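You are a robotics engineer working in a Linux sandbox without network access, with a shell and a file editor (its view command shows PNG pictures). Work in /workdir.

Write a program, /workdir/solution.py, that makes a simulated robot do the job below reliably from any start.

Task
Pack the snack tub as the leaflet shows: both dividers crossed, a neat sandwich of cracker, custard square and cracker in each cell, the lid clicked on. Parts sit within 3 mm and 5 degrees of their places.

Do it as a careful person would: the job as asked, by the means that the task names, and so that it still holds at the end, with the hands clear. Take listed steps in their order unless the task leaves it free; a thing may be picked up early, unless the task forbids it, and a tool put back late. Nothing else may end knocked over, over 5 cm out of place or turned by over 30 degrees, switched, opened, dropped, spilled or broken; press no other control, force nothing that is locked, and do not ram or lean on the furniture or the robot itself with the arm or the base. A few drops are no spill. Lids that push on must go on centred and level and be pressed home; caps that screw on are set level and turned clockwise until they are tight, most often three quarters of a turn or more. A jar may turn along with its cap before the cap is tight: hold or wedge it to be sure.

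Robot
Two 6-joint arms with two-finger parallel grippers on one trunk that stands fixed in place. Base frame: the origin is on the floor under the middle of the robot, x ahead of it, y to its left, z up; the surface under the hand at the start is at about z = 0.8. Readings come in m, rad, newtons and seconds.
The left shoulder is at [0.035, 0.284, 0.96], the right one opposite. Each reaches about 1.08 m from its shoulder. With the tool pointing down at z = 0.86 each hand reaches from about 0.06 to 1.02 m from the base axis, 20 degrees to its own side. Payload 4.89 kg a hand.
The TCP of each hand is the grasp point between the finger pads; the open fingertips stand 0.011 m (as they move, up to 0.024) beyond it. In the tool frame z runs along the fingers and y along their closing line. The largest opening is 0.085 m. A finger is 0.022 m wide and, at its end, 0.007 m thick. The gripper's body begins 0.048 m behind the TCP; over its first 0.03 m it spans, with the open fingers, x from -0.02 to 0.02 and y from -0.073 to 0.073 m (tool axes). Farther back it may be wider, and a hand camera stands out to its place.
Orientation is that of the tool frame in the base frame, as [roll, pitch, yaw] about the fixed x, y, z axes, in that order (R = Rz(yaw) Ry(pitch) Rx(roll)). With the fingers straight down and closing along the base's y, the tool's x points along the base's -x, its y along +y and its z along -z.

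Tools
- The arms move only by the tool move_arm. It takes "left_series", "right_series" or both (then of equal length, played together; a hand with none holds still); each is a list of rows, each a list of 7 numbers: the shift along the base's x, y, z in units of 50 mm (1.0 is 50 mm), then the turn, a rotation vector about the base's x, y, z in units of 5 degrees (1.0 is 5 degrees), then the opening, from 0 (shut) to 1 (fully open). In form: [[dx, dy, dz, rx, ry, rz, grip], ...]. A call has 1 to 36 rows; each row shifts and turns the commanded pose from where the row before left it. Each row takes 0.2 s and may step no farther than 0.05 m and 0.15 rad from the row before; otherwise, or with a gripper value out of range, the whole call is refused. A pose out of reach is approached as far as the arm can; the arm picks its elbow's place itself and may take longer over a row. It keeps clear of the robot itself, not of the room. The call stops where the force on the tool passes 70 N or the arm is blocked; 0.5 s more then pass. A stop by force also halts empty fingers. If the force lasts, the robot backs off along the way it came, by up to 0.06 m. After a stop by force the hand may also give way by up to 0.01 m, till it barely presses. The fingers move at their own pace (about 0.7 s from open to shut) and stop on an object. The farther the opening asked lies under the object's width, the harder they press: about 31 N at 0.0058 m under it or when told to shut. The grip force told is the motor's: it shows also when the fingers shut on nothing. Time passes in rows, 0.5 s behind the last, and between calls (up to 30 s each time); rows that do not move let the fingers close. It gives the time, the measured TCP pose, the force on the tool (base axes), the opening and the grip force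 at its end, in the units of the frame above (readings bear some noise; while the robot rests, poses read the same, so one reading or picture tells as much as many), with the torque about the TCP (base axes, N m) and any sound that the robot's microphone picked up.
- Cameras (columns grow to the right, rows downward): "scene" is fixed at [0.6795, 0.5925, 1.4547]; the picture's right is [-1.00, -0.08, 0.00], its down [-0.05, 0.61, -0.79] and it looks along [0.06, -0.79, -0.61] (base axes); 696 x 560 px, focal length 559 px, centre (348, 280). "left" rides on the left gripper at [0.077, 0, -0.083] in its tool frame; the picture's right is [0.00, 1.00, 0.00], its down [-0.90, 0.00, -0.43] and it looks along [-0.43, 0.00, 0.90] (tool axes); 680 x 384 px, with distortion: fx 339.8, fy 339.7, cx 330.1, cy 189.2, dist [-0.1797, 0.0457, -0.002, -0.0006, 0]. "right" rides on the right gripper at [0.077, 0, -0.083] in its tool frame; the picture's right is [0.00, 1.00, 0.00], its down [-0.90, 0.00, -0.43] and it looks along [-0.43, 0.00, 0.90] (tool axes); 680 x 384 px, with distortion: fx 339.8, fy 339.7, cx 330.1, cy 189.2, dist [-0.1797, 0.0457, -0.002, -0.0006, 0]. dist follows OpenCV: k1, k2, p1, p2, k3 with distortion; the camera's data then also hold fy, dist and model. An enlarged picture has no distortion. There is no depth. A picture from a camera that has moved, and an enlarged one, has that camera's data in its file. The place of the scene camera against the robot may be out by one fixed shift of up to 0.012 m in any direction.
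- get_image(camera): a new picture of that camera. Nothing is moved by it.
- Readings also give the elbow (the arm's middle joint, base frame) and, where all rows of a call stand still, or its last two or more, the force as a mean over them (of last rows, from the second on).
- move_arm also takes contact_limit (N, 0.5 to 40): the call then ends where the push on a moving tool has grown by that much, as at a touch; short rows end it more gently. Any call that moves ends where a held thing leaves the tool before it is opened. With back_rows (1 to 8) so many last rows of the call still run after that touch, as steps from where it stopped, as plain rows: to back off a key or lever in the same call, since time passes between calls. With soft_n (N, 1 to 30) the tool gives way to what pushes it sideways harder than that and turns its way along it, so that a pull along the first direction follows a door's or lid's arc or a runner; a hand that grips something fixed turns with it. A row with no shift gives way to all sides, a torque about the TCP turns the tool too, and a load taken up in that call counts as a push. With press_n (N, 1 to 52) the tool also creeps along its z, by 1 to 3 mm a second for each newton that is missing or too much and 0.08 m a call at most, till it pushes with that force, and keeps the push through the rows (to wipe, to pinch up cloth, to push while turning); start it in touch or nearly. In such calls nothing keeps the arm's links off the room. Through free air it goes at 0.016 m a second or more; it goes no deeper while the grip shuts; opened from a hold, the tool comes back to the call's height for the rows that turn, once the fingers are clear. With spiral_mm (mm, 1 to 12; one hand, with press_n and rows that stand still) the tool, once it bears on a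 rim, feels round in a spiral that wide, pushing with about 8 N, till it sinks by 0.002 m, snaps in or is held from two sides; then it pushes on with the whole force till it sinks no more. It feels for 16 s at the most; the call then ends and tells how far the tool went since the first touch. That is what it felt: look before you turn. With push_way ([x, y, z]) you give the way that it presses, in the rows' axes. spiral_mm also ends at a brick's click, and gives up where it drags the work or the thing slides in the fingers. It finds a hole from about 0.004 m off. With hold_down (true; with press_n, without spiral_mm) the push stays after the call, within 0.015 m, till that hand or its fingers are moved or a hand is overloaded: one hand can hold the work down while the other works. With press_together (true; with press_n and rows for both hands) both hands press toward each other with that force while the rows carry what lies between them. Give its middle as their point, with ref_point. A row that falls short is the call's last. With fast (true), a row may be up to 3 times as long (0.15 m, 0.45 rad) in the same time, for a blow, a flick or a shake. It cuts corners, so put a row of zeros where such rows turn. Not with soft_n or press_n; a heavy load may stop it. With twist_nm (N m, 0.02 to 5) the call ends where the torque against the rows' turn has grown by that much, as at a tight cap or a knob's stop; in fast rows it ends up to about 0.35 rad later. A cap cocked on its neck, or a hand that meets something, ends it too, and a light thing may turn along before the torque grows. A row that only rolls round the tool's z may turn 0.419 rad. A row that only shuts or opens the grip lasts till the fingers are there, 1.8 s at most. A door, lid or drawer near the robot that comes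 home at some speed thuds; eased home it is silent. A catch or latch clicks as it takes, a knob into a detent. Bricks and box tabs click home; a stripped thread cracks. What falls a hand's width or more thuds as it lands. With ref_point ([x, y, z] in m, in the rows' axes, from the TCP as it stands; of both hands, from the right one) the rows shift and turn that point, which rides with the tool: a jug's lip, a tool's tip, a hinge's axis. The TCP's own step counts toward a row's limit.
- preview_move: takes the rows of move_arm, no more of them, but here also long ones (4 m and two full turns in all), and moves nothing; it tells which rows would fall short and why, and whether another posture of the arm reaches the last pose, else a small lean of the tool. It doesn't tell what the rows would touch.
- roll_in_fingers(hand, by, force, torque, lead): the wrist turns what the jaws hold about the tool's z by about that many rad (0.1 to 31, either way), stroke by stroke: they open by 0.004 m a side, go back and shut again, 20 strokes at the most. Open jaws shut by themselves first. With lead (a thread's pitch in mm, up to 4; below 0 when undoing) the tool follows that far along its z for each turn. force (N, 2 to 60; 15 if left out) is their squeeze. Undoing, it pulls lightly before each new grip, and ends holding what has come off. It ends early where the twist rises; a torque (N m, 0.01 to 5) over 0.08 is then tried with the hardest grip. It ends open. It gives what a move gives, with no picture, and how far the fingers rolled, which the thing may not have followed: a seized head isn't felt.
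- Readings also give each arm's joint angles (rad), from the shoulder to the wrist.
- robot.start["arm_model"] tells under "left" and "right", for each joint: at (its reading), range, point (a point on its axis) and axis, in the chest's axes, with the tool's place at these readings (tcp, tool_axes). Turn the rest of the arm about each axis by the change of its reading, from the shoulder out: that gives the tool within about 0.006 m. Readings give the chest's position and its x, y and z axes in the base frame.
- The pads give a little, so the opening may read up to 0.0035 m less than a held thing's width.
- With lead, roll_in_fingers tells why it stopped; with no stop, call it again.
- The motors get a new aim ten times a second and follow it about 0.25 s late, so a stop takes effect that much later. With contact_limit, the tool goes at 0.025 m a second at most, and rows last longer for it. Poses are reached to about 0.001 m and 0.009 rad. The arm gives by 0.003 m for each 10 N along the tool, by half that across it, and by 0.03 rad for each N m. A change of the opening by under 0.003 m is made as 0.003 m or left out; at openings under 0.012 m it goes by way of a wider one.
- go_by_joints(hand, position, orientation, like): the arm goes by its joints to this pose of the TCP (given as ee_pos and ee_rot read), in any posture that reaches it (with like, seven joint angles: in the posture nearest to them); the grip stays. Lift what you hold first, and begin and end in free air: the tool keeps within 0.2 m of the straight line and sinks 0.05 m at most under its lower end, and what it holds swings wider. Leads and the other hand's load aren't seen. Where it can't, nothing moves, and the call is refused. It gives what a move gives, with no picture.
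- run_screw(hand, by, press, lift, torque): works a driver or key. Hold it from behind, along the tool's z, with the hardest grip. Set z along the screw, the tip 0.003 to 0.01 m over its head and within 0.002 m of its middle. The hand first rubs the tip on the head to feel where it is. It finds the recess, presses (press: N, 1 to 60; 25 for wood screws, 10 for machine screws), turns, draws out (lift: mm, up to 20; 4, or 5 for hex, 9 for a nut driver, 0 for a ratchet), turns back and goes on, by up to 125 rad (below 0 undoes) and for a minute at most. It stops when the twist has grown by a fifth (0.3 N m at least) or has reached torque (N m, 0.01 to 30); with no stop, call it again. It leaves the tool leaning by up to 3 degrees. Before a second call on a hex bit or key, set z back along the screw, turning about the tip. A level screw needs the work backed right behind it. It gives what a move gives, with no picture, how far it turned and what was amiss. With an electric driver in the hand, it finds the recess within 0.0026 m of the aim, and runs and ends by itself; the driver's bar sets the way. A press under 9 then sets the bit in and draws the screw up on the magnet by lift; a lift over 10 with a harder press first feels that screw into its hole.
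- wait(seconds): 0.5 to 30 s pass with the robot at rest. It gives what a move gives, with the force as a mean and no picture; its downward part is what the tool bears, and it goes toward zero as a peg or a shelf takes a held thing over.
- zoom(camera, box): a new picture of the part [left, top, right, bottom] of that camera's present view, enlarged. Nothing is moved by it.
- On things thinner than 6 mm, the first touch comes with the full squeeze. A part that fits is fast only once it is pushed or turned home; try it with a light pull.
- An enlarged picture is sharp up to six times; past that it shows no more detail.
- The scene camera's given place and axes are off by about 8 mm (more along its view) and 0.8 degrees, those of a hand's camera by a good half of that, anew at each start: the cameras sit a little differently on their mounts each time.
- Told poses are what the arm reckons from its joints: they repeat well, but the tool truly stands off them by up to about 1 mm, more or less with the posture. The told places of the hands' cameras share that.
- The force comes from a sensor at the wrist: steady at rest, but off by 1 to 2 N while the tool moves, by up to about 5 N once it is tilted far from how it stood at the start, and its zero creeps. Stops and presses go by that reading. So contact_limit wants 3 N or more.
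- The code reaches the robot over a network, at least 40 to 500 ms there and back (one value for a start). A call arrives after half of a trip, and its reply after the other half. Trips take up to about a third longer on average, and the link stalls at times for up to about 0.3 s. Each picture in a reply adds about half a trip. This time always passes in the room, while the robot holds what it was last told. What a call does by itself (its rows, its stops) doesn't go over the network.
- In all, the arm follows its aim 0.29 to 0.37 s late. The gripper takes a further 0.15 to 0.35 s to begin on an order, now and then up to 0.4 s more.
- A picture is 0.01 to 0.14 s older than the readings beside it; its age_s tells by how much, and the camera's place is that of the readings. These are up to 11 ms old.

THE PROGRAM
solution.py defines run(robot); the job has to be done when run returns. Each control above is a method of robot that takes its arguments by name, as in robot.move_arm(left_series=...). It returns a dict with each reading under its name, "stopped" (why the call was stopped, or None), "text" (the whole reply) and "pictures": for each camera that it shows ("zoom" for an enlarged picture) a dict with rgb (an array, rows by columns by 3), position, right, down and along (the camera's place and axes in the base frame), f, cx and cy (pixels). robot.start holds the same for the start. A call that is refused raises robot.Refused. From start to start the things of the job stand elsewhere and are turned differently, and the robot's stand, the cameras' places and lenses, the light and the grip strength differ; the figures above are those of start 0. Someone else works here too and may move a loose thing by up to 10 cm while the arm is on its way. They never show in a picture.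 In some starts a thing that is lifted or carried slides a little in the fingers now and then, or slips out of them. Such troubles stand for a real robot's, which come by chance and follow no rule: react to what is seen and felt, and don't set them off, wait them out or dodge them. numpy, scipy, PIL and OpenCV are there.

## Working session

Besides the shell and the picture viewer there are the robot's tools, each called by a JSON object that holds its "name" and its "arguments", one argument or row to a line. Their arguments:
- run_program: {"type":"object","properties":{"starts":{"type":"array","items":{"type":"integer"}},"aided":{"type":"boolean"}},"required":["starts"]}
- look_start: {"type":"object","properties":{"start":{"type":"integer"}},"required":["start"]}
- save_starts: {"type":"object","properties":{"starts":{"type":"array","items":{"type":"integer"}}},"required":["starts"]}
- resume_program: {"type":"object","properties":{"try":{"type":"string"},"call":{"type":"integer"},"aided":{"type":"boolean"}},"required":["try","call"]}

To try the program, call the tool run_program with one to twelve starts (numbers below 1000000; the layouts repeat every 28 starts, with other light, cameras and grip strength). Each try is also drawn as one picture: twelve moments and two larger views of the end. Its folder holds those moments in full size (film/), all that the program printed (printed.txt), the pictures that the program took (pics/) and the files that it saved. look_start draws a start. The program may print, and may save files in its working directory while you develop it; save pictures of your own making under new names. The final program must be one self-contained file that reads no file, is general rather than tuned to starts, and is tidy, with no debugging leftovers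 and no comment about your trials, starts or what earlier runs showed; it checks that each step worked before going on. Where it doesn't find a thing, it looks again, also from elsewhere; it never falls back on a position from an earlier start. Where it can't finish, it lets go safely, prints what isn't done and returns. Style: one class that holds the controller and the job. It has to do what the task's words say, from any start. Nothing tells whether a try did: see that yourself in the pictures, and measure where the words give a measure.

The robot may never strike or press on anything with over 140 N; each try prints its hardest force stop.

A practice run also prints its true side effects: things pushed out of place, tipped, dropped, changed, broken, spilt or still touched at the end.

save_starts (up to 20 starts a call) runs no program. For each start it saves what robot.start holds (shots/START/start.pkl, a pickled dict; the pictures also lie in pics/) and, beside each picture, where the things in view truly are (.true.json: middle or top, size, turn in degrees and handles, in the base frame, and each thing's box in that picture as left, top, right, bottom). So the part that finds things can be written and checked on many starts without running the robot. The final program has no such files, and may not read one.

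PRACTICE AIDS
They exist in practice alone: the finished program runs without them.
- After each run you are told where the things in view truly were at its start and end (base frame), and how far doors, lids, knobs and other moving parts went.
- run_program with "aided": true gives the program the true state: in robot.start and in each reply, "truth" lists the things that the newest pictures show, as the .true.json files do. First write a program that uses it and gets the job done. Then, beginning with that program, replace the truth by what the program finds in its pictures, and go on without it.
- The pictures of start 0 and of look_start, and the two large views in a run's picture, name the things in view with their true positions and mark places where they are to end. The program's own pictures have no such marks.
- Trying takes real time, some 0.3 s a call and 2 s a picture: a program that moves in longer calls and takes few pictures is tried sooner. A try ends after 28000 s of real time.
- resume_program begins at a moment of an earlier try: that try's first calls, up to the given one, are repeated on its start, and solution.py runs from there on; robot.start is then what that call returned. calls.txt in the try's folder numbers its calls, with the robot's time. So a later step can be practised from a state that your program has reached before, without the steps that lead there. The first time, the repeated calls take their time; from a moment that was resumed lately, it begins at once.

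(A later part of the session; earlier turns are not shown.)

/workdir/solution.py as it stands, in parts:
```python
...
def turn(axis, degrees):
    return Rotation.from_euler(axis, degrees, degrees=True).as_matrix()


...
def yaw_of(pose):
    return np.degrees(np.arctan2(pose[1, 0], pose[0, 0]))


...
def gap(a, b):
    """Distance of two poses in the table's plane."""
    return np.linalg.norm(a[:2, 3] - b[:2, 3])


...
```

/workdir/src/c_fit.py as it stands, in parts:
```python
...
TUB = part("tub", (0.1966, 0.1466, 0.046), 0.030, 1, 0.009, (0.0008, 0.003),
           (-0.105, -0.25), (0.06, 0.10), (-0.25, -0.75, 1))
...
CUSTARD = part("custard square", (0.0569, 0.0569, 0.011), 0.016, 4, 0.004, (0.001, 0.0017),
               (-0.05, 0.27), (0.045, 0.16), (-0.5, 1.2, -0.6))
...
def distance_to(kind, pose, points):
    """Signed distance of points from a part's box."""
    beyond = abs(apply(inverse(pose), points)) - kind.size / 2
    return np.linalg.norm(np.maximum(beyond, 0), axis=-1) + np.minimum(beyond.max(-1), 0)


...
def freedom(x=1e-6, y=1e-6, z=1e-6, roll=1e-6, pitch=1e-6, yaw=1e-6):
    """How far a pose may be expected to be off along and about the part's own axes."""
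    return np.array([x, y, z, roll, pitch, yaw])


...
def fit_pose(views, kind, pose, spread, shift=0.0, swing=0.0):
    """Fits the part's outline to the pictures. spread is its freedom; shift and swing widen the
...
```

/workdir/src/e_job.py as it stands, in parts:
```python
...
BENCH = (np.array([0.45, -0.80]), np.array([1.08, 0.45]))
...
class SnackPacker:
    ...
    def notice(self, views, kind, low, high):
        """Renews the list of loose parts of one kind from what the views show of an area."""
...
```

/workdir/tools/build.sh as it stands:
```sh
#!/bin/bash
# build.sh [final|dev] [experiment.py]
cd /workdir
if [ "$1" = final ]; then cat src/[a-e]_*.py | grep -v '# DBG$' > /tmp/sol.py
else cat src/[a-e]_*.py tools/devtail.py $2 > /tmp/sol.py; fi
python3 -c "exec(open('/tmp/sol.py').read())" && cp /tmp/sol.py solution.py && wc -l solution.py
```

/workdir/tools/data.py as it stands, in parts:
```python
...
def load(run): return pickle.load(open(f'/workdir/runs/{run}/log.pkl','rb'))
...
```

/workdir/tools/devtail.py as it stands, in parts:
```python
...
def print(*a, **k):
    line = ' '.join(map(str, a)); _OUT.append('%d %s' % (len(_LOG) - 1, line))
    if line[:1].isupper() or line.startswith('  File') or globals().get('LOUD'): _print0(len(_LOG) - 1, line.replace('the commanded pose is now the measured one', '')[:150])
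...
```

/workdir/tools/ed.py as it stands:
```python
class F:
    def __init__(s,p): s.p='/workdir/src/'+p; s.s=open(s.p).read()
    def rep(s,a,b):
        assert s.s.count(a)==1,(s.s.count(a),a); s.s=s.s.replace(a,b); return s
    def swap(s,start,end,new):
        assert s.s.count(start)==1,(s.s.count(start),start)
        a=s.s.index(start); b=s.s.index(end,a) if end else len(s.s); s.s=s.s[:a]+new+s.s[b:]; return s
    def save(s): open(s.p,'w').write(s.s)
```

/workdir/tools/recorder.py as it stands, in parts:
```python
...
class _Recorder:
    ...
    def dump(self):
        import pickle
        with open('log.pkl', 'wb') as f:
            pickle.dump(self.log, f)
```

```bash
cd /workdir; cp solution.py /tmp/before.py; cp -r src /tmp/src_bak_final; grep -n '.\{121,\}' src/*.py | grep -v '# DBG$' | cut -c1-200
```

```text
src/c_fit.py:195:    turns = np.radians(np.linspace(-swing, swing, 2 * int(np.radians(swing) * lever / step / 1.5) + 1)) if swing else [0]
src/c_fit.py:267:    visible, hit, strength = (np.concatenate([getattr(e, key) for e in found]) for key in ("visible", "found", "strength"))
src/c_fit.py:305:            proposals = [(score, pose) for score, pose in proposals if score > better or distance_to(kind, pose, rival[:3, 3]) > 0.005]
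src/c_fit.py:349:            ticks = [[side / 2] if k == axis else (np.arange(count) + 0.5) / count - 0.5 for k, count in enumerate(counts)]
src/c_fit.py:377:        return (evidence[tuple(cells.T)].swapaxes(0, 1) * np.maximum(areas @ axes @ sights.transpose(0, 2, 1), 0)).sum((1, 2))
src/c_fit.py:409:    fits = [fit for fit in fits if fit.seen > 0.2 and all(distance_to(*other, fit.pose[:3, 3]) > 0.001 for other in others)]
src/c_fit.py:422:                contrasts[side] += np.linalg.norm(np.median(strip - np.median(strip, 1, keepdims=True), 0), axis=1)[12:-12].max()
src/d_plan.py:64:          STAND.name: [(part("rails", (STAND.size[0], 0.020, STAND.size[2])), pose_of([0, y, 0])) for y in (0.028, -0.028)]
src/d_plan.py:104:                yield grasp([-0.030 if kind is LONG else -0.020, 0, 0.001], 0, lean, kind.size[1], ready, (0.0,), 0.016, cost)
src/d_plan.py:114:            heights = [(0.002 + corner, 0.0)] if kind is CUSTARD else [(0.0003 + corner / 2, 0.0), (0.0008 + corner, 0.6)]
src/d_plan.py:116:                for along in (0.0,) + ((0.015, 0.03, 0.045, half[0] - 0.011) if kind.plate else (0.01, -0.01, 0.02, -0.02)) * rough:
src/d_plan.py:159:    """The least gap between boxes (low and high corner) in a frame and any of the solids; below zero where they overlap."""
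src/d_plan.py:167:    reach = abs(boxes[:, 1] - boxes[:, 0]) @ abs(axes) + np.array([[kind.size] for kind, _ in solids]) @ abs(theirs @ axes)
src/d_plan.py:214:    return min(distance_to(other_kind, b, rim_points(kind, a)).min(), distance_to(kind, a, rim_points(other_kind, b)).min())
src/e_job.py:110:            way.insert(1, pose_of((way[0][:3, 3] + way[1][:3, 3]) / 2 - [0.05, 0, 0], turn("z", swing / 2) @ start[:3, :3]))
src/e_job.py:235:            if not (stands and self.notice(views, kind, stands[0] - 0.1, stands[0] + 0.1) or self.notice(views, kind, *BENCH)):
src/e_job.py:303:            if kind is not TUB and not kind.thin and not (there and fit_pose(views, kind, pose, freedom()).support > 0.85):
src/e_job.py:319:        alike = [(kind, pose) for pose in others] + [(other, at) for other, at in solids if kind.plate and other.name in FALLEN]
src/e_job.py:346:        loose = [(other, at) for other in PARTS for at in self.known[other.name] if other is not kind or gap(at, pose) > 0.01]
src/e_job.py:354:        return [TABLE] + [(other, at) for other, at in boxes if gap(at, pose) < 0.15 + other.size[0] / 2 + kind.size[0] / 2]
src/e_job.py:377:                cost += 2 * sum((abs(twist_between(tool, failed)) < [0.004] * 3 + [0.12] * 3).all() for failed in self.failed_grasps)
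src/e_job.py:420:            pose = (fit_pose(views, kind, pose, LEVEL) if kind.thin or kind is TUB else fit_loose(views, kind, pose)).pose
src/e_job.py:536:            aside = flat_pose(aim[0], (aim[1] + aim[-1]) / 2, height + 0.003, np.degrees((aim[1] - aim[-1]) / (2 * half)))
src/e_job.py:584:        load.origin = flat_pose(*load.origin[:2, 3], underside(load.kind, load.origin) + kind.size[2] / 2, yaw_of(load.origin))
src/e_job.py:631:        cell = min((self.tub @ place for _, place in STEPS[2:6]), key=lambda at: gap(at, shifted(pose, 0.02 * downhill)))
src/e_job.py:644:            self.glide(hand, shifted(start, (max(shift @ downhill, 0.0) + 0.007) * downhill), step=0.002, contact_limit=4)
src/e_job.py:658:        ground = cv2.convexHull(np.float32(np.concatenate([footprint(kind, pose) for kind, pose in obstacles + [(TUB, tub)]])))
src/e_job.py:701:        goals = [max(turns_of(rack, 180), key=lambda at: at[1, 0]) @ spot for rack in self.fixture(RACK) for spot in spots]
src/e_job.py:729:        guesses = self.known[kind.name] or [shifted(stand, (self.tub - stand)[:3, 3] / 2) for stand in self.fixture(STAND) if kind.plate]
src/e_job.py:858:        links = apply(self.tool_for(hand, goal), [[x, 0, tip_length(kind.size[1]) - FINGER_DEPTH] for x in (-0.01, 0.01)])
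src/e_job.py:860:        self.move(hand, shifted(self.tool(hand), (0.009 - self.height_over(hand, goal)) * UP), step=0.002, contact_limit=4)
```

```bash
cd /workdir/tools; cat > /tmp/wrap.py <<'EOF'
# pure line wrapping: break before the given marker, align with the innermost open bracket
import re
jobs = {
 "c_fit.py": {195: "2 * int(np.radians", 267: 'for key in ("visible"', 305: "if score > better", 349: "for k, count in", 377: "* np.maximum(areas",
              409: "if fit.seen > 0.2", 422: "axis=1)[12"},
 "d_plan.py": {64: "for y in (0.028", 104: "ready, (0.0,), 0.016", 114: None, 116: "else (0.01, -0.01", 167: None, 214: "distance_to(kind, a, rim"},
 "e_job.py": {110: 'turn("z", swing / 2)', 235: "or self.notice(views, kind, *BENCH)", 303: None, 319: "if kind.plate and other.name", 346: "if other is not kind",
              354: "if gap(at, pose) < 0.15", 377: "for failed in", 420: "else fit_loose", 536: "np.degrees((aim[1]", 584: "yaw_of(load.origin)", 631: "key=lambda at",
              644: "step=0.002, contact", 658: "for kind, pose in obstacles + ", 701: "for rack in self.fixture", 729: "for stand in self.fixture", 858: "[[x, 0, tip_length", 860: "step=0.002, contact"},
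}
for name, marks in jobs.items():
    path = "/workdir/src/" + name
    lines = open(path).read().split("\n")
    for no, mark in sorted(marks.items(), reverse=True):
        if not mark: continue
        line = lines[no - 1]
        at = line.index(mark)
        stack = []
        for i, c in enumerate(line[:at]):
            if c in "([{": stack.append(i)
            elif c in ")]}": stack.pop()
        lines[no - 1:no] = [line[:at].rstrip(), " " * (stack[-1] + 1) + line[at:]]
    open(path, "w").write("\n".join(lines))
EOF
python3 /tmp/wrap.py; cat > /tmp/e.py <<'EOF'
from ed import F
F('d_plan.py').rep('''            heights = [(0.002 + corner, 0.0)] if kind is CUSTARD else [(0.0003 + corner / 2, 0.0), (0.0008 + corner, 0.6)]
''','''            heights = ([(0.002 + corner, 0.0)] if kind is CUSTARD
                       else [(0.0003 + corner / 2, 0.0), (0.0008 + corner, 0.6)])
''').rep('''    """The least gap between boxes (low and high corner) in a frame and any of the solids; below zero where they overlap."""
''','''    """The least gap between boxes (low and high corner) in a frame and any of the solids;
    below zero where they overlap."""
''').rep('''    reach = abs(boxes[:, 1] - boxes[:, 0]) @ abs(axes) + np.array([[kind.size] for kind, _ in solids]) @ abs(theirs @ axes)
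''','''    reach = (abs(boxes[:, 1] - boxes[:, 0]) @ abs(axes)
             + np.array([[kind.size] for kind, _ in solids]) @ abs(theirs @ axes))
''').save()
F('e_job.py').rep('''            if kind is not TUB and not kind.thin and not (there and fit_pose(views, kind, pose, freedom()).support > 0.85):
''','''            if (kind is not TUB and not kind.thin
                    and not (there and fit_pose(views, kind, pose, freedom()).support > 0.85)):
''').save()
EOF
PYTHONPATH=. python3 /tmp/e.py; ./build.sh final; python3 - <<'EOF'
import ast
def strip(path):
    t = ast.parse(open(path).read())
    for n in ast.walk(t):
        if isinstance(n, (ast.FunctionDef, ast.ClassDef, ast.Module)) and ast.get_docstring(n): n.body = n.body[1:]
    return ast.dump(t)
print("same code:", strip("/tmp/before.py") == strip("/workdir/solution.py"))
EOF
awk 'length>120' ../solution.py; diff /tmp/before.py ../solution.py | grep '^>' | cut -c1-125; grep -n 'print(\|truth\|open(' ../solution.py
```

```text
1890 solution.py
same code: True
>     turns = np.radians(np.linspace(-swing, swing,
>                                    2 * int(np.radians(swing) * lever / step / 1.5) + 1)) if swing else [0]
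>     visible, hit, strength = (np.concatenate([getattr(e, key) for e in found])
>                               for key in ("visible", "found", "strength"))
>             proposals = [(score, pose) for score, pose in proposals
>                          if score > better or distance_to(kind, pose, rival[:3, 3]) > 0.005]
>             ticks = [[side / 2] if k == axis else (np.arange(count) + 0.5) / count - 0.5
>                      for k, count in enumerate(counts)]
>         return (evidence[tuple(cells.T)].swapaxes(0, 1)
>                 * np.maximum(areas @ axes @ sights.transpose(0, 2, 1), 0)).sum((1, 2))
>     fits = [fit for fit in fits
>             if fit.seen > 0.2 and all(distance_to(*other, fit.pose[:3, 3]) > 0.001 for other in others)]
>                 contrasts[side] += np.linalg.norm(np.median(strip - np.median(strip, 1, keepdims=True), 0),
>                                                   axis=1)[12:-12].max()
>           STAND.name: [(part("rails", (STAND.size[0], 0.020, STAND.size[2])), pose_of([0, y, 0]))
>                        for y in (0.028, -0.028)]
>                 yield grasp([-0.030 if kind is LONG else -0.020, 0, 0.001], 0, lean, kind.size[1],
>                             ready, (0.0,), 0.016, cost)
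>             heights = ([(0.002 + corner, 0.0)] if kind is CUSTARD
>                        else [(0.0003 + corner / 2, 0.0), (0.0008 + corner, 0.6)])
>                 for along in (0.0,) + ((0.015, 0.03, 0.045, half[0] - 0.011) if kind.plate
>                                        else (0.01, -0.01, 0.02, -0.02)) * rough:
>     """The least gap between boxes (low and high corner) in a frame and any of the solids;
>     below zero where they overlap."""
>     reach = (abs(boxes[:, 1] - boxes[:, 0]) @ abs(axes)
>              + np.array([[kind.size] for kind, _ in solids]) @ abs(theirs @ axes))
>     return min(distance_to(other_kind, b, rim_points(kind, a)).min(),
>                distance_to(kind, a, rim_points(other_kind, b)).min())
>             way.insert(1, pose_of((way[0][:3, 3] + way[1][:3, 3]) / 2 - [0.05, 0, 0],
>                                   turn("z", swing / 2) @ start[:3, :3]))
>             if not (stands and self.notice(views, kind, stands[0] - 0.1, stands[0] + 0.1)
>                     or self.notice(views, kind, *BENCH)):
>             if (kind is not TUB and not kind.thin
>                     and not (there and fit_pose(views, kind, pose, freedom()).support > 0.85)):
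>         alike = [(kind, pose) for pose in others] + [(other, at) for other, at in solids
>                                                      if kind.plate and other.name in FALLEN]
>         loose = [(other, at) for other in PARTS for at in self.known[other.name]
>                  if other is not kind or gap(at, pose) > 0.01]
>         return [TABLE] + [(other, at) for other, at in boxes
>                           if gap(at, pose) < 0.15 + other.size[0] / 2 + kind.size[0] / 2]
>                 cost += 2 * sum((abs(twist_between(tool, failed)) < [0.004] * 3 + [0.12] * 3).all()
>                                 for failed in self.failed_grasps)
>             pose = (fit_pose(views, kind, pose, LEVEL) if kind.thin or kind is TUB
>                     else fit_loose(views, kind, pose)).pose
>             aside = flat_pose(aim[0], (aim[1] + aim[-1]) / 2, height + 0.003,
>                               np.degrees((aim[1] - aim[-1]) / (2 * half)))
>         load.origin = flat_pose(*load.origin[:2, 3], underside(load.kind, load.origin) + kind.size[2] / 2,
>                                 yaw_of(load.origin))
>         cell = min((self.tub @ place for _, place in STEPS[2:6]),
>                    key=lambda at: gap(at, shifted(pose, 0.02 * downhill)))
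>             self.glide(hand, shifted(start, (max(shift @ downhill, 0.0) + 0.007) * downhill),
>                        step=0.002, contact_limit=4)
>         ground = cv2.convexHull(np.float32(np.concatenate([footprint(kind, pose)
>                                                            for kind, pose in obstacles + [(TUB, tub)]])))
>         goals = [max(turns_of(rack, 180), key=lambda at: at[1, 0]) @ spot
>                  for rack in self.fixture(RACK) for spot in spots]
>         guesses = self.known[kind.name] or [shifted(stand, (self.tub - stand)[:3, 3] / 2)
>                                             for stand in self.fixture(STAND) if kind.plate]
>         links = apply(self.tool_for(hand, goal),
>                       [[x, 0, tip_length(kind.size[1]) - FINGER_DEPTH] for x in (-0.01, 0.01)])
>         self.move(hand, shifted(self.tool(hand), (0.009 - self.height_over(hand, goal)) * UP),
>                   step=0.002, contact_limit=4)
300:def footprint(kind, pose, margin=0.0):
894:    corners = footprint(kind, pose, margin)
1179:            box_round(RACK, np.concatenate([footprint(CRACKER, pose) for pose in racked]))
1180:        dividers = [footprint(kind, pose) for kind in (LONG, SHORT) for pose in self.known[kind.name]]
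1583:        ground = cv2.convexHull(np.float32(np.concatenate([footprint(kind, pose)
1595:            if all(cv2.pointPolygonTest(ground, tuple(corner), True) > -0.01 for corner in footprint(TUB, goal)) \
1864:                print(f"Looking again: the {kind.name} doesn't sit right.")
1866:                print(f"Looking again: {trouble}.")
1875:        print(f"Stopped: {reason}. Not packed: {left or 'nothing'}.")
1886:            print("The tub is packed and its lid is on.")
```

{"name": "run_program", "arguments": {
  "starts": [59,61,64,67,68,69,70,71,72,73]
}}

```text
start 59: the program ran to its end; ended at 1591 s after 984 calls; force stops 0; side effects: none; picture: runs/052_start59/film.png
truly, at the start (base frame, m): snack tub middle [0.935, -0.117, 0.823], turned -87.0 degrees; long divider middle [0.953, -0.359, 0.823], turned -99.0 degrees; short divider middle [0.898, -0.35, 0.823], turned -99.0 degrees; plain cracker middle [0.685, 0.2, 0.817], turned -84.0 degrees; plain cracker middle [0.754, 0.205, 0.817], turned -84.0 degrees; custard square middle [0.778, -0.199, 0.813], turned 149.0 degrees; plain cracker middle [0.691, 0.11, 0.817], turned -87.0 degrees; plain cracker middle [0.761, 0.115, 0.817], turned -88.0 degrees; custard square middle [0.689, -0.338, 0.813], turned 27.0 degrees; plain cracker middle [0.697, 0.021, 0.817], turned -86.0 degrees; plain cracker middle [0.767, 0.025, 0.817], turned -88.0 degrees; custard square middle [0.674, -0.194, 0.813], turned -176.0 degrees; plain cracker middle [0.704, -0.069, 0.817], turned -83.0 degrees; plain cracker middle [0.773, -0.064, 0.817], turned -85.0 degrees; custard square middle [0.812, -0.494, 0.805], turned -142.0 degrees; snack tub lid middle [0.919, 0.136, 0.814], turned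 -84.0 degrees
truly, at the end (base frame, m): snack tub middle [0.907, -0.133, 0.823], turned -89.0 degrees; plain cracker middle [0.872, -0.182, 0.823], turned -88.0 degrees; plain cracker middle [0.872, -0.181, 0.807], turned -88.0 degrees; plain cracker middle [0.869, -0.085, 0.807], turned -88.0 degrees; custard square middle [0.872, -0.182, 0.815], turned -179.0 degrees; snack tub lid middle [0.907, -0.133, 0.852], turned -89.0 degrees; custard board middle [0.738, -0.28, 0.804], turned -90.0 degrees
Looking again: the custard square doesn't sit right.
The tub is packed and its lid is on.

start 61: the program ran to its end; ended at 2013 s after 1007 calls; force stops 0; side effects: none; picture: runs/052_start61/film.png
truly, at the start (base frame, m): snack tub middle [0.935, -0.221, 0.823], turned -101.0 degrees; long divider middle [0.958, -0.507, 0.823], turned -124.0 degrees; short divider middle [0.911, -0.475, 0.823], turned -124.0 degrees; plain cracker middle [0.703, 0.121, 0.817], turned -93.0 degrees; plain cracker middle [0.772, 0.116, 0.817], turned -93.0 degrees; custard square middle [0.694, -0.434, 0.813], turned 137.0 degrees; plain cracker middle [0.696, 0.031, 0.817], turned -95.0 degrees; plain cracker middle [0.766, 0.026, 0.817], turned -96.0 degrees; custard square middle [0.778, -0.43, 0.813], turned -84.0 degrees; plain cracker middle [0.689, -0.058, 0.817], turned -95.0 degrees; plain cracker middle [0.759, -0.064, 0.817], turned -96.0 degrees; custard square middle [0.786, -0.354, 0.813], turned 7.0 degrees; plain cracker middle [0.683, -0.148, 0.817], turned -92.0 degrees; plain cracker middle [0.753, -0.153, 0.817], turned -93.0 degrees; custard square middle [0.792, -0.551, 0.805], turned 136.0 degrees; snack tub lid middle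 [0.933, 0.034, 0.814], turned -105.0 degrees
truly, at the end (base frame, m): snack tub middle [0.896, -0.24, 0.823], turned -86.0 degrees; plain cracker middle [0.864, -0.291, 0.823], turned 4.0 degrees; plain cracker middle [0.929, -0.189, 0.823], turned -86.0 degrees; custard square middle [0.929, -0.189, 0.815], turned 4.0 degrees; plain cracker middle [0.864, -0.291, 0.807], turned -86.0 degrees; plain cracker middle [0.929, -0.188, 0.807], turned -86.0 degrees; custard square middle [0.865, -0.291, 0.815], turned 94.0 degrees; snack tub lid middle [0.896, -0.24, 0.852], turned -86.0 degrees; custard board middle [0.739, -0.388, 0.804], turned -84.0 degrees
Looking again: the arm was stopped: stopped in row 11 (right hand): the held thing left the tool; the commanded pose is now the measured one.
The tub is packed and its lid is on.

start 64: the program ran to its end; ended at 2140 s after 975 calls; force stops 0; side effects: none; picture: runs/052_start64/film.png
truly, at the start (base frame, m): snack tub middle [0.875, -0.057, 0.823], turned -81.0 degrees; long divider middle [0.893, -0.33, 0.823], turned -80.0 degrees; short divider middle [0.837, -0.339, 0.823], turned -80.0 degrees; plain cracker middle [0.65, 0.267, 0.817], turned -90.0 degrees; plain cracker middle [0.72, 0.265, 0.817], turned -90.0 degrees; custard square middle [0.714, -0.188, 0.813], turned -93.0 degrees; plain cracker middle [0.648, 0.177, 0.817], turned -92.0 degrees; plain cracker middle [0.718, 0.175, 0.817], turned -94.0 degrees; custard square middle [0.69, -0.283, 0.813], turned 7.0 degrees; plain cracker middle [0.646, 0.087, 0.817], turned -92.0 degrees; plain cracker middle [0.716, 0.085, 0.817], turned -94.0 degrees; custard square middle [0.646, -0.184, 0.813], turned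 -96.0 degrees; plain cracker middle [0.644, -0.003, 0.817], turned -89.0 degrees; plain cracker middle [0.714, -0.005, 0.817], turned -91.0 degrees; custard square middle [0.732, -0.446, 0.805], turned 51.0 degrees; snack tub lid middle [0.855, 0.203, 0.814], turned -93.0 degrees
truly, at the end (base frame, m): snack tub middle [0.845, -0.096, 0.823], turned -80.0 degrees; short divider middle [0.844, -0.095, 0.819], turned 9.0 degrees; plain cracker middle [0.817, -0.15, 0.823], turned -80.0 degrees; plain cracker middle [0.802, -0.055, 0.823], turned -80.0 degrees; plain cracker middle [0.817, -0.15, 0.807], turned -80.0 degrees; custard square middle [0.801, -0.054, 0.815], turned -81.0 degrees; plain cracker middle [0.802, -0.054, 0.807], turned -80.0 degrees; custard square middle [0.818, -0.15, 0.815], turned 10.0 degrees; snack tub lid middle [0.845, -0.096, 0.852], turned -81.0 degrees; custard board middle [0.678, -0.232, 0.804], turned -93.0 degrees
The tub is packed and its lid is on.

start 67: the program ran to its end; ended at 1631 s after 910 calls; force stops 0; side effects: none; picture: runs/052_start67/film.png
truly, at the start (base frame, m): snack tub middle [0.848, -0.248, 0.823], turned -82.0 degrees; long divider middle [0.862, -0.495, 0.823], turned -64.0 degrees; short divider middle [0.811, -0.519, 0.823], turned -64.0 degrees; plain cracker middle [0.596, 0.081, 0.817], turned -90.0 degrees; plain cracker middle [0.666, 0.079, 0.817], turned -90.0 degrees; custard square middle [0.679, -0.307, 0.813], turned -90.0 degrees; plain cracker middle [0.593, -0.009, 0.817], turned -93.0 degrees; plain cracker middle [0.663, -0.011, 0.817], turned -94.0 degrees; custard square middle [0.679, -0.399, 0.813], turned -91.0 degrees; plain cracker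 middle [0.591, -0.099, 0.817], turned -92.0 degrees; plain cracker middle [0.661, -0.101, 0.817], turned -94.0 degrees; custard square middle [0.7, -0.59, 0.805], turned 47.0 degrees; plain cracker middle [0.588, -0.189, 0.817], turned -89.0 degrees; plain cracker middle [0.658, -0.191, 0.817], turned -91.0 degrees; custard square middle [0.594, -0.33, 0.813], turned -124.0 degrees; snack tub lid middle [0.819, 0.006, 0.814], turned -107.0 degrees
truly, at the end (base frame, m): snack tub middle [0.848, -0.248, 0.823], turned -82.0 degrees; plain cracker middle [0.819, -0.3, 0.823], turned -82.0 degrees; custard square middle [0.891, -0.291, 0.815], turned -82.0 degrees; plain cracker middle [0.819, -0.301, 0.807], turned -82.0 degrees; plain cracker middle [0.89, -0.291, 0.807], turned -82.0 degrees; custard square middle [0.82, -0.3, 0.815], turned 8.0 degrees; snack tub lid middle [0.848, -0.248, 0.852], turned -82.0 degrees; custard board middle [0.645, -0.353, 0.804], turned -90.0 degrees
Looking again: the lid has moved.
The tub is packed and its lid is on.

start 68: the program ran to its end; ended at 1958 s after 993 calls; force stops 0; side effects: none; picture: runs/052_start68/film.png
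truly, at the start (base frame, m): snack tub middle [0.924, -0.18, 0.823], turned 97.0 degrees; long divider middle [0.906, -0.4, 0.823], turned -85.0 degrees; short divider middle [0.85, -0.404, 0.823], turned -85.0 degrees; plain cracker middle [0.682, 0.103, 0.817], turned -89.0 degrees; plain cracker middle [0.752, 0.102, 0.817], turned -89.0 degrees; custard square middle [0.771, -0.526, 0.805], turned -173.0 degrees; plain cracker middle [0.681, 0.013, 0.817], turned -91.0 degrees; plain cracker middle [0.751, 0.012, 0.817], turned -92.0 degrees; custard square middle [0.74, -0.257, 0.813], turned 98.0 degrees; plain cracker middle [0.681, -0.077, 0.817], turned -91.0 degrees; plain cracker middle [0.751, -0.078, 0.817], turned -92.0 degrees; custard square middle [0.679, -0.35, 0.813], turned 144.0 degrees; plain cracker middle [0.681, -0.167, 0.817], turned -88.0 degrees; plain cracker middle [0.751, -0.168, 0.817], turned -89.0 degrees; custard square middle [0.676, -0.516, 0.805], turned -22.0 degrees; snack tub lid middle [0.936, 0.074, 0.814], turned -95.0 degrees
truly, at the end (base frame, m): snack tub middle [0.884, -0.198, 0.823], turned 97.0 degrees; long divider middle [0.884, -0.199, 0.819], turned -83.0 degrees; short divider middle [0.884, -0.199, 0.819], turned 7.0 degrees; plain cracker middle [0.842, -0.155, 0.823], turned -83.0 degrees; custard square middle [0.844, -0.154, 0.815], turned -173.0 degrees; custard square middle [0.915, -0.146, 0.815], turned 97.0 degrees; plain cracker middle [0.843, -0.154, 0.807], turned -83.0 degrees; plain cracker middle [0.915, -0.146, 0.807], turned -83.0 degrees; snack tub lid middle [0.884, -0.198, 0.852], turned -83.0 degrees; custard board middle [0.733, -0.321, 0.804], turned -88.0 degrees
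Looking again: the arm was stopped: stopped in row 15 (right hand): the held thing left the tool; the commanded pose is now the measured one.
Looking again: the custard square slipped out of the fingers.
The tub is packed and its lid is on.

start 69: the program ran to its end; ended at 1597 s after 920 calls; force stops 0; side effects: none; picture: runs/052_start69/film.png
truly, at the start (base frame, m): snack tub middle [0.936, -0.233, 0.823], turned -109.0 degrees; long divider middle [0.942, -0.503, 0.823], turned -107.0 degrees; short divider middle [0.888, -0.487, 0.823], turned -107.0 degrees; plain cracker middle [0.7, 0.062, 0.817], turned -86.0 degrees; plain cracker middle [0.77, 0.065, 0.817], turned -86.0 degrees; custard square middle [0.775, -0.352, 0.813], turned -92.0 degrees; plain cracker middle [0.704, -0.028, 0.817], turned -89.0 degrees; plain cracker middle [0.774, -0.025, 0.817], turned -90.0 degrees; custard square middle [0.79, -0.458, 0.813], turned -39.0 degrees; plain cracker middle [0.708, -0.118, 0.817], turned -88.0 degrees; plain cracker middle [0.778, -0.115, 0.817], turned -90.0 degrees; custard square middle [0.678, -0.313, 0.813], turned -66.0 degrees; plain cracker middle [0.712, -0.208, 0.817], turned -85.0 degrees; plain cracker middle [0.782, -0.205, 0.817], turned -87.0 degrees; custard square middle [0.671, -0.496, 0.813], turned -45.0 degrees; snack tub lid middle [0.938, 0.025, 0.814], turned -100.0 degrees
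truly, at the end (base frame, m): snack tub middle [0.901, -0.272, 0.823], turned -88.0 degrees; plain cracker middle [0.866, -0.322, 0.823], turned -89.0 degrees; plain cracker middle [0.862, -0.226, 0.823], turned -88.0 degrees; plain cracker middle [0.935, -0.224, 0.823], turned -88.0 degrees; plain cracker middle [0.938, -0.319, 0.807], turned -88.0 degrees; plain cracker middle [0.867, -0.322, 0.807], turned -88.0 degrees; plain cracker middle [0.935, -0.222, 0.807], turned -88.0 degrees; custard square middle [0.867, -0.323, 0.815], turned -88.0 degrees; snack tub lid middle [0.901, -0.272, 0.852], turned -88.0 degrees; custard board middle [0.739, -0.397, 0.804], turned -92.0 degrees
The tub is packed and its lid is on.

start 70: the program ran to its end; ended at 1771 s after 977 calls; force stops 0; side effects: none; picture: runs/052_start70/film.png
truly, at the start (base frame, m): snack tub middle [0.861, -0.228, 0.823], turned 166.0 degrees; long divider middle [0.868, -0.435, 0.823], turned -72.0 degrees; short divider middle [0.815, -0.453, 0.823], turned -72.0 degrees; plain cracker middle [0.612, 0.136, 0.817], turned -90.0 degrees; plain cracker middle [0.682, 0.134, 0.817], turned -90.0 degrees; custard square middle [0.676, -0.512, 0.805], turned -45.0 degrees; plain cracker middle [0.61, 0.046, 0.817], turned -92.0 degrees; plain cracker middle [0.68, 0.044, 0.817], turned -94.0 degrees; custard square middle [0.671, -0.351, 0.813], turned -89.0 degrees; plain cracker middle [0.608, -0.044, 0.817], turned -92.0 degrees; plain cracker middle [0.678, -0.046, 0.817], turned -94.0 degrees; custard square middle [0.637, -0.231, 0.813], turned -19.0 degrees; plain cracker middle [0.606, -0.134, 0.817], turned -89.0 degrees; plain cracker middle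 [0.676, -0.136, 0.817], turned -91.0 degrees; custard square middle [0.574, -0.464, 0.805], turned -117.0 degrees; snack tub lid middle [0.825, 0.081, 0.814], turned 94.0 degrees
truly, at the end (base frame, m): snack tub middle [0.857, -0.228, 0.823], turned 166.0 degrees; plain cracker middle [0.895, -0.274, 0.823], turned -14.0 degrees; plain cracker middle [0.895, -0.276, 0.807], turned -105.0 degrees; plain cracker middle [0.912, -0.204, 0.807], turned -14.0 degrees; custard square middle [0.914, -0.203, 0.815], turned -14.0 degrees; plain cracker middle [0.819, -0.181, 0.807], turned -14.0 degrees; custard square middle [0.896, -0.274, 0.815], turned -104.0 degrees; snack tub lid middle [0.857, -0.228, 0.852], turned 166.0 degrees; custard board middle [0.636, -0.306, 0.804], turned -88.0 degrees
Looking again: the arm was stopped: stopped in row 6 (right hand): the held thing left the tool; the commanded pose is now the measured one.
Looking again: the arm was stopped: stopped in row 9 (right hand): the held thing left the tool; the commanded pose is now the measured one.
The tub is packed and its lid is on.

start 71: the program ran to its end; ended at 1880 s after 1001 calls; force stops 0; side effects: none; picture: runs/052_start71/film.png
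truly, at the start (base frame, m): snack tub middle [0.907, -0.128, 0.823], turned -91.0 degrees; long divider middle [0.953, -0.34, 0.823], turned -128.0 degrees; short divider middle [0.908, -0.306, 0.823], turned -128.0 degrees; plain cracker middle [0.692, 0.163, 0.817], turned -88.0 degrees; plain cracker middle [0.762, 0.164, 0.817], turned -88.0 degrees; custard square middle [0.731, -0.211, 0.813], turned -94.0 degrees; plain cracker middle [0.693, 0.073, 0.817], turned -90.0 degrees; plain cracker middle [0.763, 0.074, 0.817], turned -91.0 degrees; custard square middle [0.697, -0.424, 0.805], turned -117.0 degrees; plain cracker middle [0.694, -0.017, 0.817], turned -90.0 degrees; plain cracker middle [0.764, -0.016, 0.817], turned -91.0 degrees; custard square middle [0.779, -0.305, 0.813], turned 177.0 degrees; plain cracker middle [0.696, -0.107, 0.817], turned -87.0 degrees; plain cracker middle [0.766, -0.106, 0.817], turned -88.0 degrees; custard square middle [0.869, -0.47, 0.805], turned 80.0 degrees; snack tub lid middle [0.896, 0.108, 0.814], turned -90.0 degrees
truly, at the end (base frame, m): snack tub middle [0.881, -0.138, 0.823], turned -91.0 degrees; long divider middle [0.882, -0.138, 0.819], turned -91.0 degrees; short divider middle [0.881, -0.138, 0.819], turned -1.0 degrees; plain cracker middle [0.846, -0.089, 0.823], turned -91.0 degrees; custard square middle [0.917, -0.187, 0.815], turned -91.0 degrees; plain cracker middle [0.843, -0.186, 0.807], turned -91.0 degrees; custard square middle [0.846, -0.089, 0.815], turned -90.0 degrees; plain cracker middle [0.917, -0.186, 0.807], turned -91.0 degrees; plain cracker middle [0.846, -0.089, 0.807], turned -90.0 degrees; custard square middle [0.845, -0.185, 0.815], turned 89.0 degrees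; snack tub lid middle [0.881, -0.138, 0.852], turned -91.0 degrees
Looking again: the lid has moved.
The tub is packed and its lid is on.

start 72: the program ran to its end; ended at 2201 s after 1133 calls; force stops 0; side effects: none; picture: runs/052_start72/film.png
truly, at the start (base frame, m): snack tub middle [0.862, -0.205, 0.823], turned -91.0 degrees; long divider middle [0.89, -0.461, 0.823], turned -80.0 degrees; short divider middle [0.835, -0.471, 0.823], turned -80.0 degrees; plain cracker middle [0.649, 0.126, 0.817], turned -88.0 degrees; plain cracker middle [0.719, 0.127, 0.817], turned -88.0 degrees; custard square middle [0.686, -0.367, 0.813], turned 149.0 degrees; plain cracker middle [0.65, 0.036, 0.817], turned -90.0 degrees; plain cracker middle [0.72, 0.037, 0.817], turned -92.0 degrees; custard square middle [0.69, -0.596, 0.805], turned 171.0 degrees; plain cracker middle [0.651, -0.054, 0.817], turned -90.0 degrees; plain cracker middle [0.721, -0.053, 0.817], turned -92.0 degrees; custard square middle [0.621, -0.275, 0.812], turned -86.0 degrees; plain cracker middle [0.652, -0.144, 0.817], turned -87.0 degrees; plain cracker middle [0.722, -0.143, 0.817], turned -89.0 degrees; custard square middle [0.735, -0.487, 0.812], turned 74.0 degrees; snack tub lid middle [0.871, 0.036, 0.814], turned -93.0 degrees
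truly, at the end (base frame, m): snack tub middle [0.861, -0.203, 0.823], turned -91.0 degrees; plain cracker middle [0.826, -0.154, 0.823], turned -91.0 degrees; custard square middle [0.898, -0.156, 0.815], turned 179.0 degrees; plain cracker middle [0.826, -0.154, 0.807], turned -91.0 degrees; plain cracker middle [0.895, -0.252, 0.807], turned -91.0 degrees; plain cracker middle [0.825, -0.251, 0.807], turned -91.0 degrees; plain cracker middle [0.899, -0.156, 0.807], turned -91.0 degrees; custard square middle [0.826, -0.155, 0.815], turned 89.0 degrees; snack tub lid middle [0.861, -0.203, 0.852], turned -91.0 degrees; custard board middle [0.688, -0.38, 0.804], turned -90.0 degrees
Looking again: the arm was stopped: stopped in row 13 (right hand): the held thing left the tool; the commanded pose is now the measured one.
Looking again: the arm was stopped: stopped in row 12 (right hand): the held thing left the tool; the commanded pose is now the measured one.
Looking again: the custard square slipped out of the fingers.
Looking again: the arm was stopped: stopped in row 7 (right hand): the held thing left the tool; the commanded pose is now the measured one.
The tub is packed and its lid is on.

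start 73: the program ran to its end; ended at 2086 s after 1102 calls; force stops 0; side effects: none; picture: runs/052_start73/film.png
truly, at the start (base frame, m): snack tub middle [0.923, -0.156, 0.823], turned -97.0 degrees; long divider middle [0.961, -0.394, 0.823], turned -63.0 degrees; short divider middle [0.911, -0.419, 0.823], turned -63.0 degrees; plain cracker middle [0.718, 0.225, 0.817], turned -89.0 degrees; plain cracker middle [0.788, 0.224, 0.817], turned -89.0 degrees; custard square middle [0.805, -0.453, 0.805], turned 91.0 degrees; plain cracker middle [0.717, 0.135, 0.817], turned -91.0 degrees; plain cracker middle [0.787, 0.134, 0.817], turned -93.0 degrees; custard square middle [0.776, -0.364, 0.813], turned 168.0 degrees; plain cracker middle [0.717, 0.045, 0.817], turned -91.0 degrees; plain cracker middle [0.787, 0.044, 0.817], turned -93.0 degrees; custard square middle [0.722, -0.203, 0.813], turned 153.0 degrees; plain cracker middle [0.716, -0.045, 0.817], turned -88.0 degrees; plain cracker middle [0.786, -0.046, 0.817], turned -90.0 degrees; custard square middle [0.662, -0.327, 0.813], turned -80.0 degrees; snack tub lid middle [0.915, 0.103, 0.814], turned -90.0 degrees
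truly, at the end (base frame, m): snack tub middle [0.876, -0.185, 0.823], turned -87.0 degrees; long divider middle [0.876, -0.185, 0.819], turned -87.0 degrees; short divider middle [0.875, -0.185, 0.819], turned 3.0 degrees; plain cracker middle [0.837, -0.138, 0.823], turned -86.0 degrees; custard square middle [0.842, -0.235, 0.815], turned 93.0 degrees; plain cracker middle [0.915, -0.231, 0.823], turned -86.0 degrees; plain cracker middle [0.91, -0.135, 0.823], turned -86.0 degrees; plain cracker middle [0.837, -0.139, 0.807], turned -87.0 degrees; custard square middle [0.909, -0.135, 0.815], turned -176.0 degrees; plain cracker middle [0.909, -0.135, 0.807], turned -86.0 degrees; custard square middle [0.838, -0.139, 0.815], turned -87.0 degrees; snack tub lid middle [0.876, -0.185, 0.852], turned -87.0 degrees
Looking again: the arm was stopped: stopped in row 7 (right hand): the force on the tool changed by as much as was asked; the commanded pose now lies on the row's line, as far along as the tool got.
Looking again: the arm was stopped: stopped in row 12 (right hand): the force on the tool changed by as much as was asked; the commanded pose now lies on the row's line, as far along as the tool got.
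The tub is packed and its lid is on.
```

```bash
cd /workdir; ls runs/052_start73 runs/052_start73/film; ls runs/052_start73/pics | wc -l; cat tools/t_final.py; cmp solution.py /tmp/sol.py && echo "final build in place"; head -c 600 runs/052_start73/calls.txt
```

```text
runs/052_start73:
calls.txt
film
film.png
pics
printed.txt
solution.py

runs/052_start73/film:
00_0s.png
01_49s.png
02_103s.png
03_196s.png
04_306s.png
05_474s.png
06_766s.png
07_946s.png
08_1166s.png
09_1435s.png
10_1768s.png
11_2086s.png
480
"""true error of each packed part, from the last truth that shows it in the tub"""
from dbg import *
import glob,os
def one(run):
    L=load(run); res={}
    for i,e in enumerate(L):
        T=e['reply'].get('truth') or []; tb=[t for t in T if t['name']=='snack tub']
        if not tb or 'state' not in e or e['state']['load']: continue
        tub=flat_pose(*tb[0]['centre'],wrap(tb[0]['yaw']+90,180)-90)
        for k,(kind,place) in enumerate(STEPS):
            g=tub@place
            for t in T:
                if t['name']==TN.get(kind.name,kind.name):
                    d=np.array(t['centre'])-g[:3,3]-[0,0,0.008*(kind is LID)]
                    if np.linalg.norm(d[:2])<0.02 and abs(d[2])<0.005: res[k]=(np.linalg.norm(d[:2])*1e3,abs(wrap(t['yaw']-yaw_of(g),kind.period)),t['tilt'])
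    A=np.array(list(res.values()) or [[0,0,0]])
    return '%s n=%d max %.1f mm %.0f deg tilt %.0f | '%(run,len(res),*A.max(0))+' '.join('%.1f'%res[k][0] if k in res else '-' for k in range(15))
for run in sorted(os.path.basename(p) for a in sys.argv[1:] for p in glob.glob('../runs/'+a+'*')): print(one(run))
final build in place
1 1.1 s wait
2 2.4 s wait
3 3.6 s wait
4 4.7 s move_arm
5 6.0 s move_arm
6 7.2 s wait
7 8.5 s wait
8 9.7 s wait
9 10.8 s move_arm
10 12.1 s move_arm
11 14.7 s move_arm
12 17.0 s move_arm
13 17.2 s get_image
14 20.0 s move_arm
15 20.3 s get_image
16 24.0 s move_arm
17 24.3 s get_image
18 27.1 s move_arm
19 27.4 s get_image
20 30.1 s move_arm
21 30.3 s get_image
22 32.7 s move_arm
23 32.9 s get_image
24 36.7 s move_arm
25 37.0 s get_image
26 39.8 s move_arm
27 40.0 s get_image
28 43.0 s move_arm
29 43.3 s get_image
30 46.3 s move_arm
31 46.5 s get_image
32 49.3 s move_arm
33 49.6 s get_image
34 
```

View /workdir/runs/052_start73/film.png

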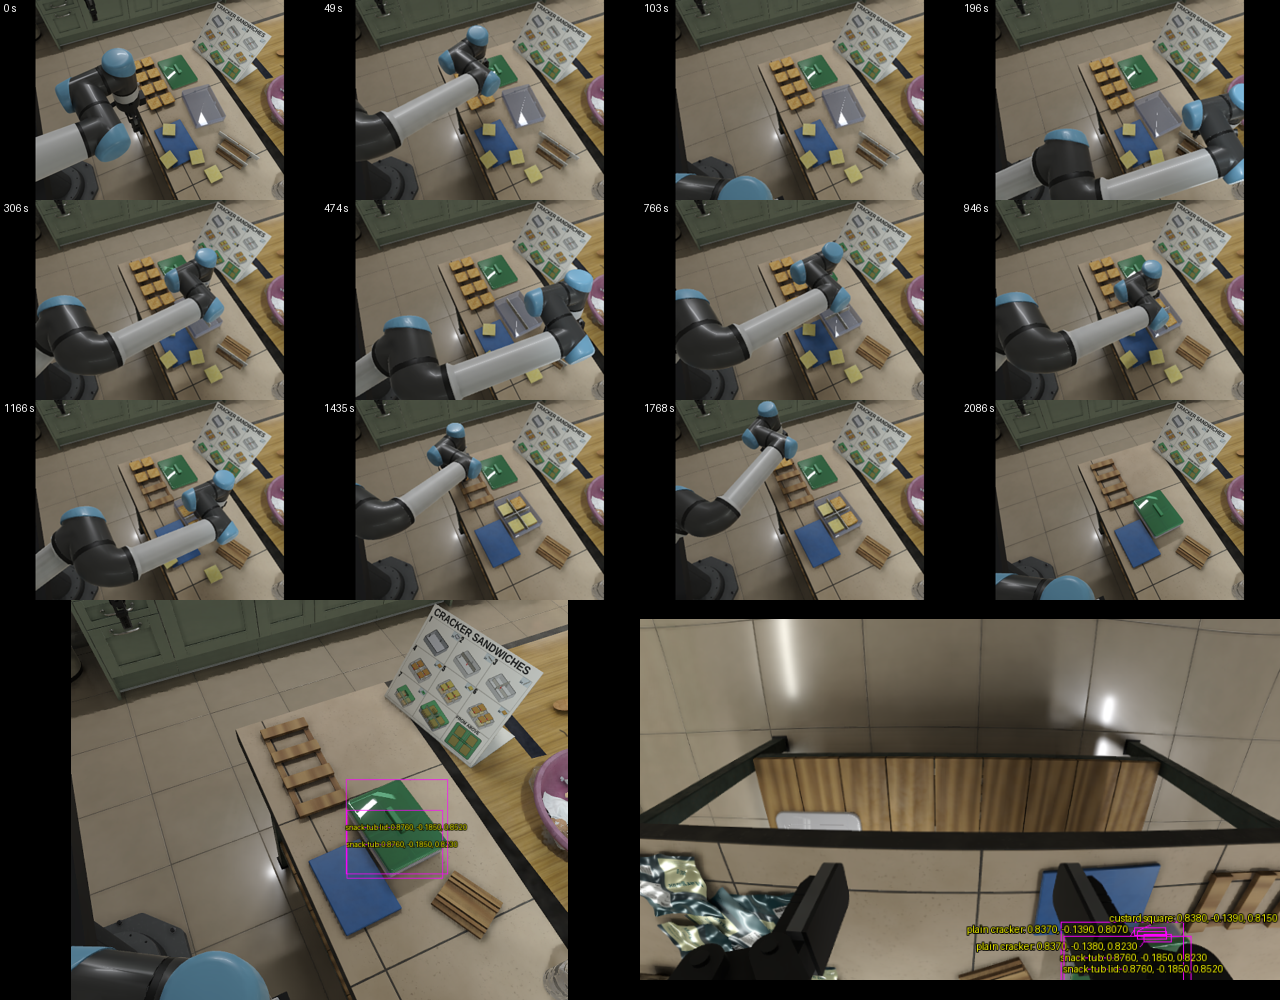

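```bash
cd /workdir/tools; cat > t_end.py <<'EOF'
import numpy as np
E = {
59: "T .907 -.133 -89; c .872 -.182 .823 -88; c .872 -.181 .807 -88; c .869 -.085 .807 -88; u .872 -.182 .815 -179; L .907 -.133 .852 -89",
61: "T .896 -.24 -86; c .864 -.291 .823 4; c .929 -.189 .823 -86; u .929 -.189 .815 4; c .864 -.291 .807 -86; c .929 -.188 .807 -86; u .865 -.291 .815 94; L .896 -.24 .852 -86",
64: "T .845 -.096 -80; d .844 -.095 .819 9; c .817 -.15 .823 -80; c .802 -.055 .823 -80; c .817 -.15 .807 -80; u .801 -.054 .815 -81; c .802 -.054 .807 -80; u .818 -.15 .815 10; L .845 -.096 .852 -81",
67: "T .848 -.248 -82; c .819 -.3 .823 -82; u .891 -.291 .815 -82; c .819 -.301 .807 -82; c .89 -.291 .807 -82; u .82 -.3 .815 8; L .848 -.248 .852 -82",
68: "T .884 -.198 97; d .884 -.199 .819 -83; d .884 -.199 .819 7; c .842 -.155 .823 -83; u .844 -.154 .815 -173; u .915 -.146 .815 97; c .843 -.154 .807 -83; c .915 -.146 .807 -83; L .884 -.198 .852 -83",
69: "T .901 -.272 -88; c .866 -.322 .823 -89; c .862 -.226 .823 -88; c .935 -.224 .823 -88; c .938 -.319 .807 -88; c .867 -.322 .807 -88; c .935 -.222 .807 -88; u .867 -.323 .815 -88; L .901 -.272 .852 -88",
70: "T .857 -.228 166; c .895 -.274 .823 -14; c .895 -.276 .807 -105; c .912 -.204 .807 -14; u .914 -.203 .815 -14; c .819 -.181 .807 -14; u .896 -.274 .815 -104; L .857 -.228 .852 166",
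71: "T .881 -.138 -91; d .882 -.138 .819 -91; d .881 -.138 .819 -1; c .846 -.089 .823 -91; u .917 -.187 .815 -91; c .843 -.186 .807 -91; u .846 -.089 .815 -90; c .917 -.186 .807 -91; c .846 -.089 .807 -90; u .845 -.185 .815 89; L .881 -.138 .852 -91",
72: "T .861 -.203 -91; c .826 -.154 .823 -91; u .898 -.156 .815 179; c .826 -.154 .807 -91; c .895 -.252 .807 -91; c .825 -.251 .807 -91; c .899 -.156 .807 -91; u .826 -.155 .815 89; L .861 -.203 .852 -91",
73: "T .876 -.185 -87; d .876 -.185 .819 -87; d .875 -.185 .819 3; c .837 -.138 .823 -86; u .842 -.235 .815 93; c .915 -.231 .823 -86; c .91 -.135 .823 -86; c .837 -.139 .807 -87; u .909 -.135 .815 -176; c .909 -.135 .807 -86; u .838 -.139 .815 -87; L .876 -.185 .852 -87",
}
for s, text in E.items():
    rows = [r.split() for r in text.split(";")]
    x, y, yaw = map(float, rows[0][1:]); a = np.radians(yaw); R = np.array([[np.cos(a), np.sin(a)], [-np.sin(a), np.cos(a)]])
    out = []
    for k, *v in rows[1:]:
        px, py, pz, pyaw = map(float, v); l = R @ [px - x, py - y]
        e = np.linalg.norm(abs(l) - [0.0485, 0.036] if k in "cu" else l) * 1e3
        out.append((e, abs((pyaw - yaw + 45) % 90 - 45), k))
    print(s, len(out), "parts  max %.1f mm  %.0f deg |" % (max(o[0] for o in out), max(o[1] for o in out)), " ".join("%s%.1f" % (o[2], o[0]) for o in out))
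EOF
python3 t_end.py; ls ../runs/052_start73/pics | tail -32 | grep png; tail -75 ../runs/052_start73/calls.txt | grep -n get_image; cat ../runs/052_start73/pics/$(ls ../runs/052_start73/pics | grep json | tail -1)
```

```text
59 5 parts  max 1.2 mm  1 deg | c0.2 c1.1 c1.2 u0.2 L0.0
61 7 parts  max 1.5 mm  0 deg | c0.5 c0.5 u0.5 c0.5 c1.2 u1.5 L0.0
64 8 parts  max 1.4 mm  1 deg | d1.4 c1.0 c1.0 c1.0 u0.5 c1.0 u0.0 L0.0
67 6 parts  max 1.4 mm  0 deg | c1.0 u0.6 c0.1 c0.4 u1.4 L0.0
68 8 parts  max 1.7 mm  0 deg | d1.0 d1.0 c0.8 u1.7 u1.3 c0.7 c1.3 L0.0
69 8 parts  max 1.8 mm  1 deg | c0.8 c1.8 c1.8 c0.7 c0.4 c0.4 u1.3 L0.0
70 7 parts  max 2.2 mm  1 deg | c0.8 c1.4 c1.1 u2.2 c0.5 u0.9 L0.0
71 10 parts  max 1.4 mm  1 deg | d1.0 d0.0 c0.2 u0.9 c1.2 u0.2 c1.4 c0.2 u1.2 L0.0
72 8 parts  max 1.4 mm  0 deg | c0.2 u0.9 c0.2 c1.2 c0.9 c1.4 u1.1 L0.0
73 11 parts  max 1.0 mm  1 deg | d0.0 d1.0 c0.7 u0.7 c0.8 c0.7 c0.8 u0.5 c0.5 u0.7 L0.0
954_right.png
956_right.png
960_right.png
972_left.png
974_left.png
977_right.png
979_right.png
981_right.png
983_right.png
985_right.png
987_right.png
989_right.png
991_right.png
994_right.png
996_right.png
998_right.png
2:1029 1951.9 s get_image
4:1031 1954.6 s get_image
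6:1033 1956.8 s get_image
13:1040 1967.0 s get_image
15:1042 1970.7 s get_image
21:1048 1981.7 s get_image
23:1050 1988.0 s get_image
25:1052 1993.5 s get_image
27:1054 1995.7 s get_image
34:1061 2006.1 s get_image
36:1063 2010.4 s get_image
38:1065 2012.1 s get_image
72:1099 2074.9 s get_image
74:1101 2081.2 s get_image
{"position": [0.6611, 0.2187, 0.9343], "right": [-0.0363, 0.9992, 0.0198], "down": [0.7833, 0.0161, 0.6215], "along": [0.6206, 0.0381, -0.7832], "f": 339.8, "cx": 330.1, "cy": 189.2, "fy": 339.7, "dist": [-0.1797, 0.0457, -0.002, -0.0006, 0], "model": "radial", "age_s": 0.028}
```

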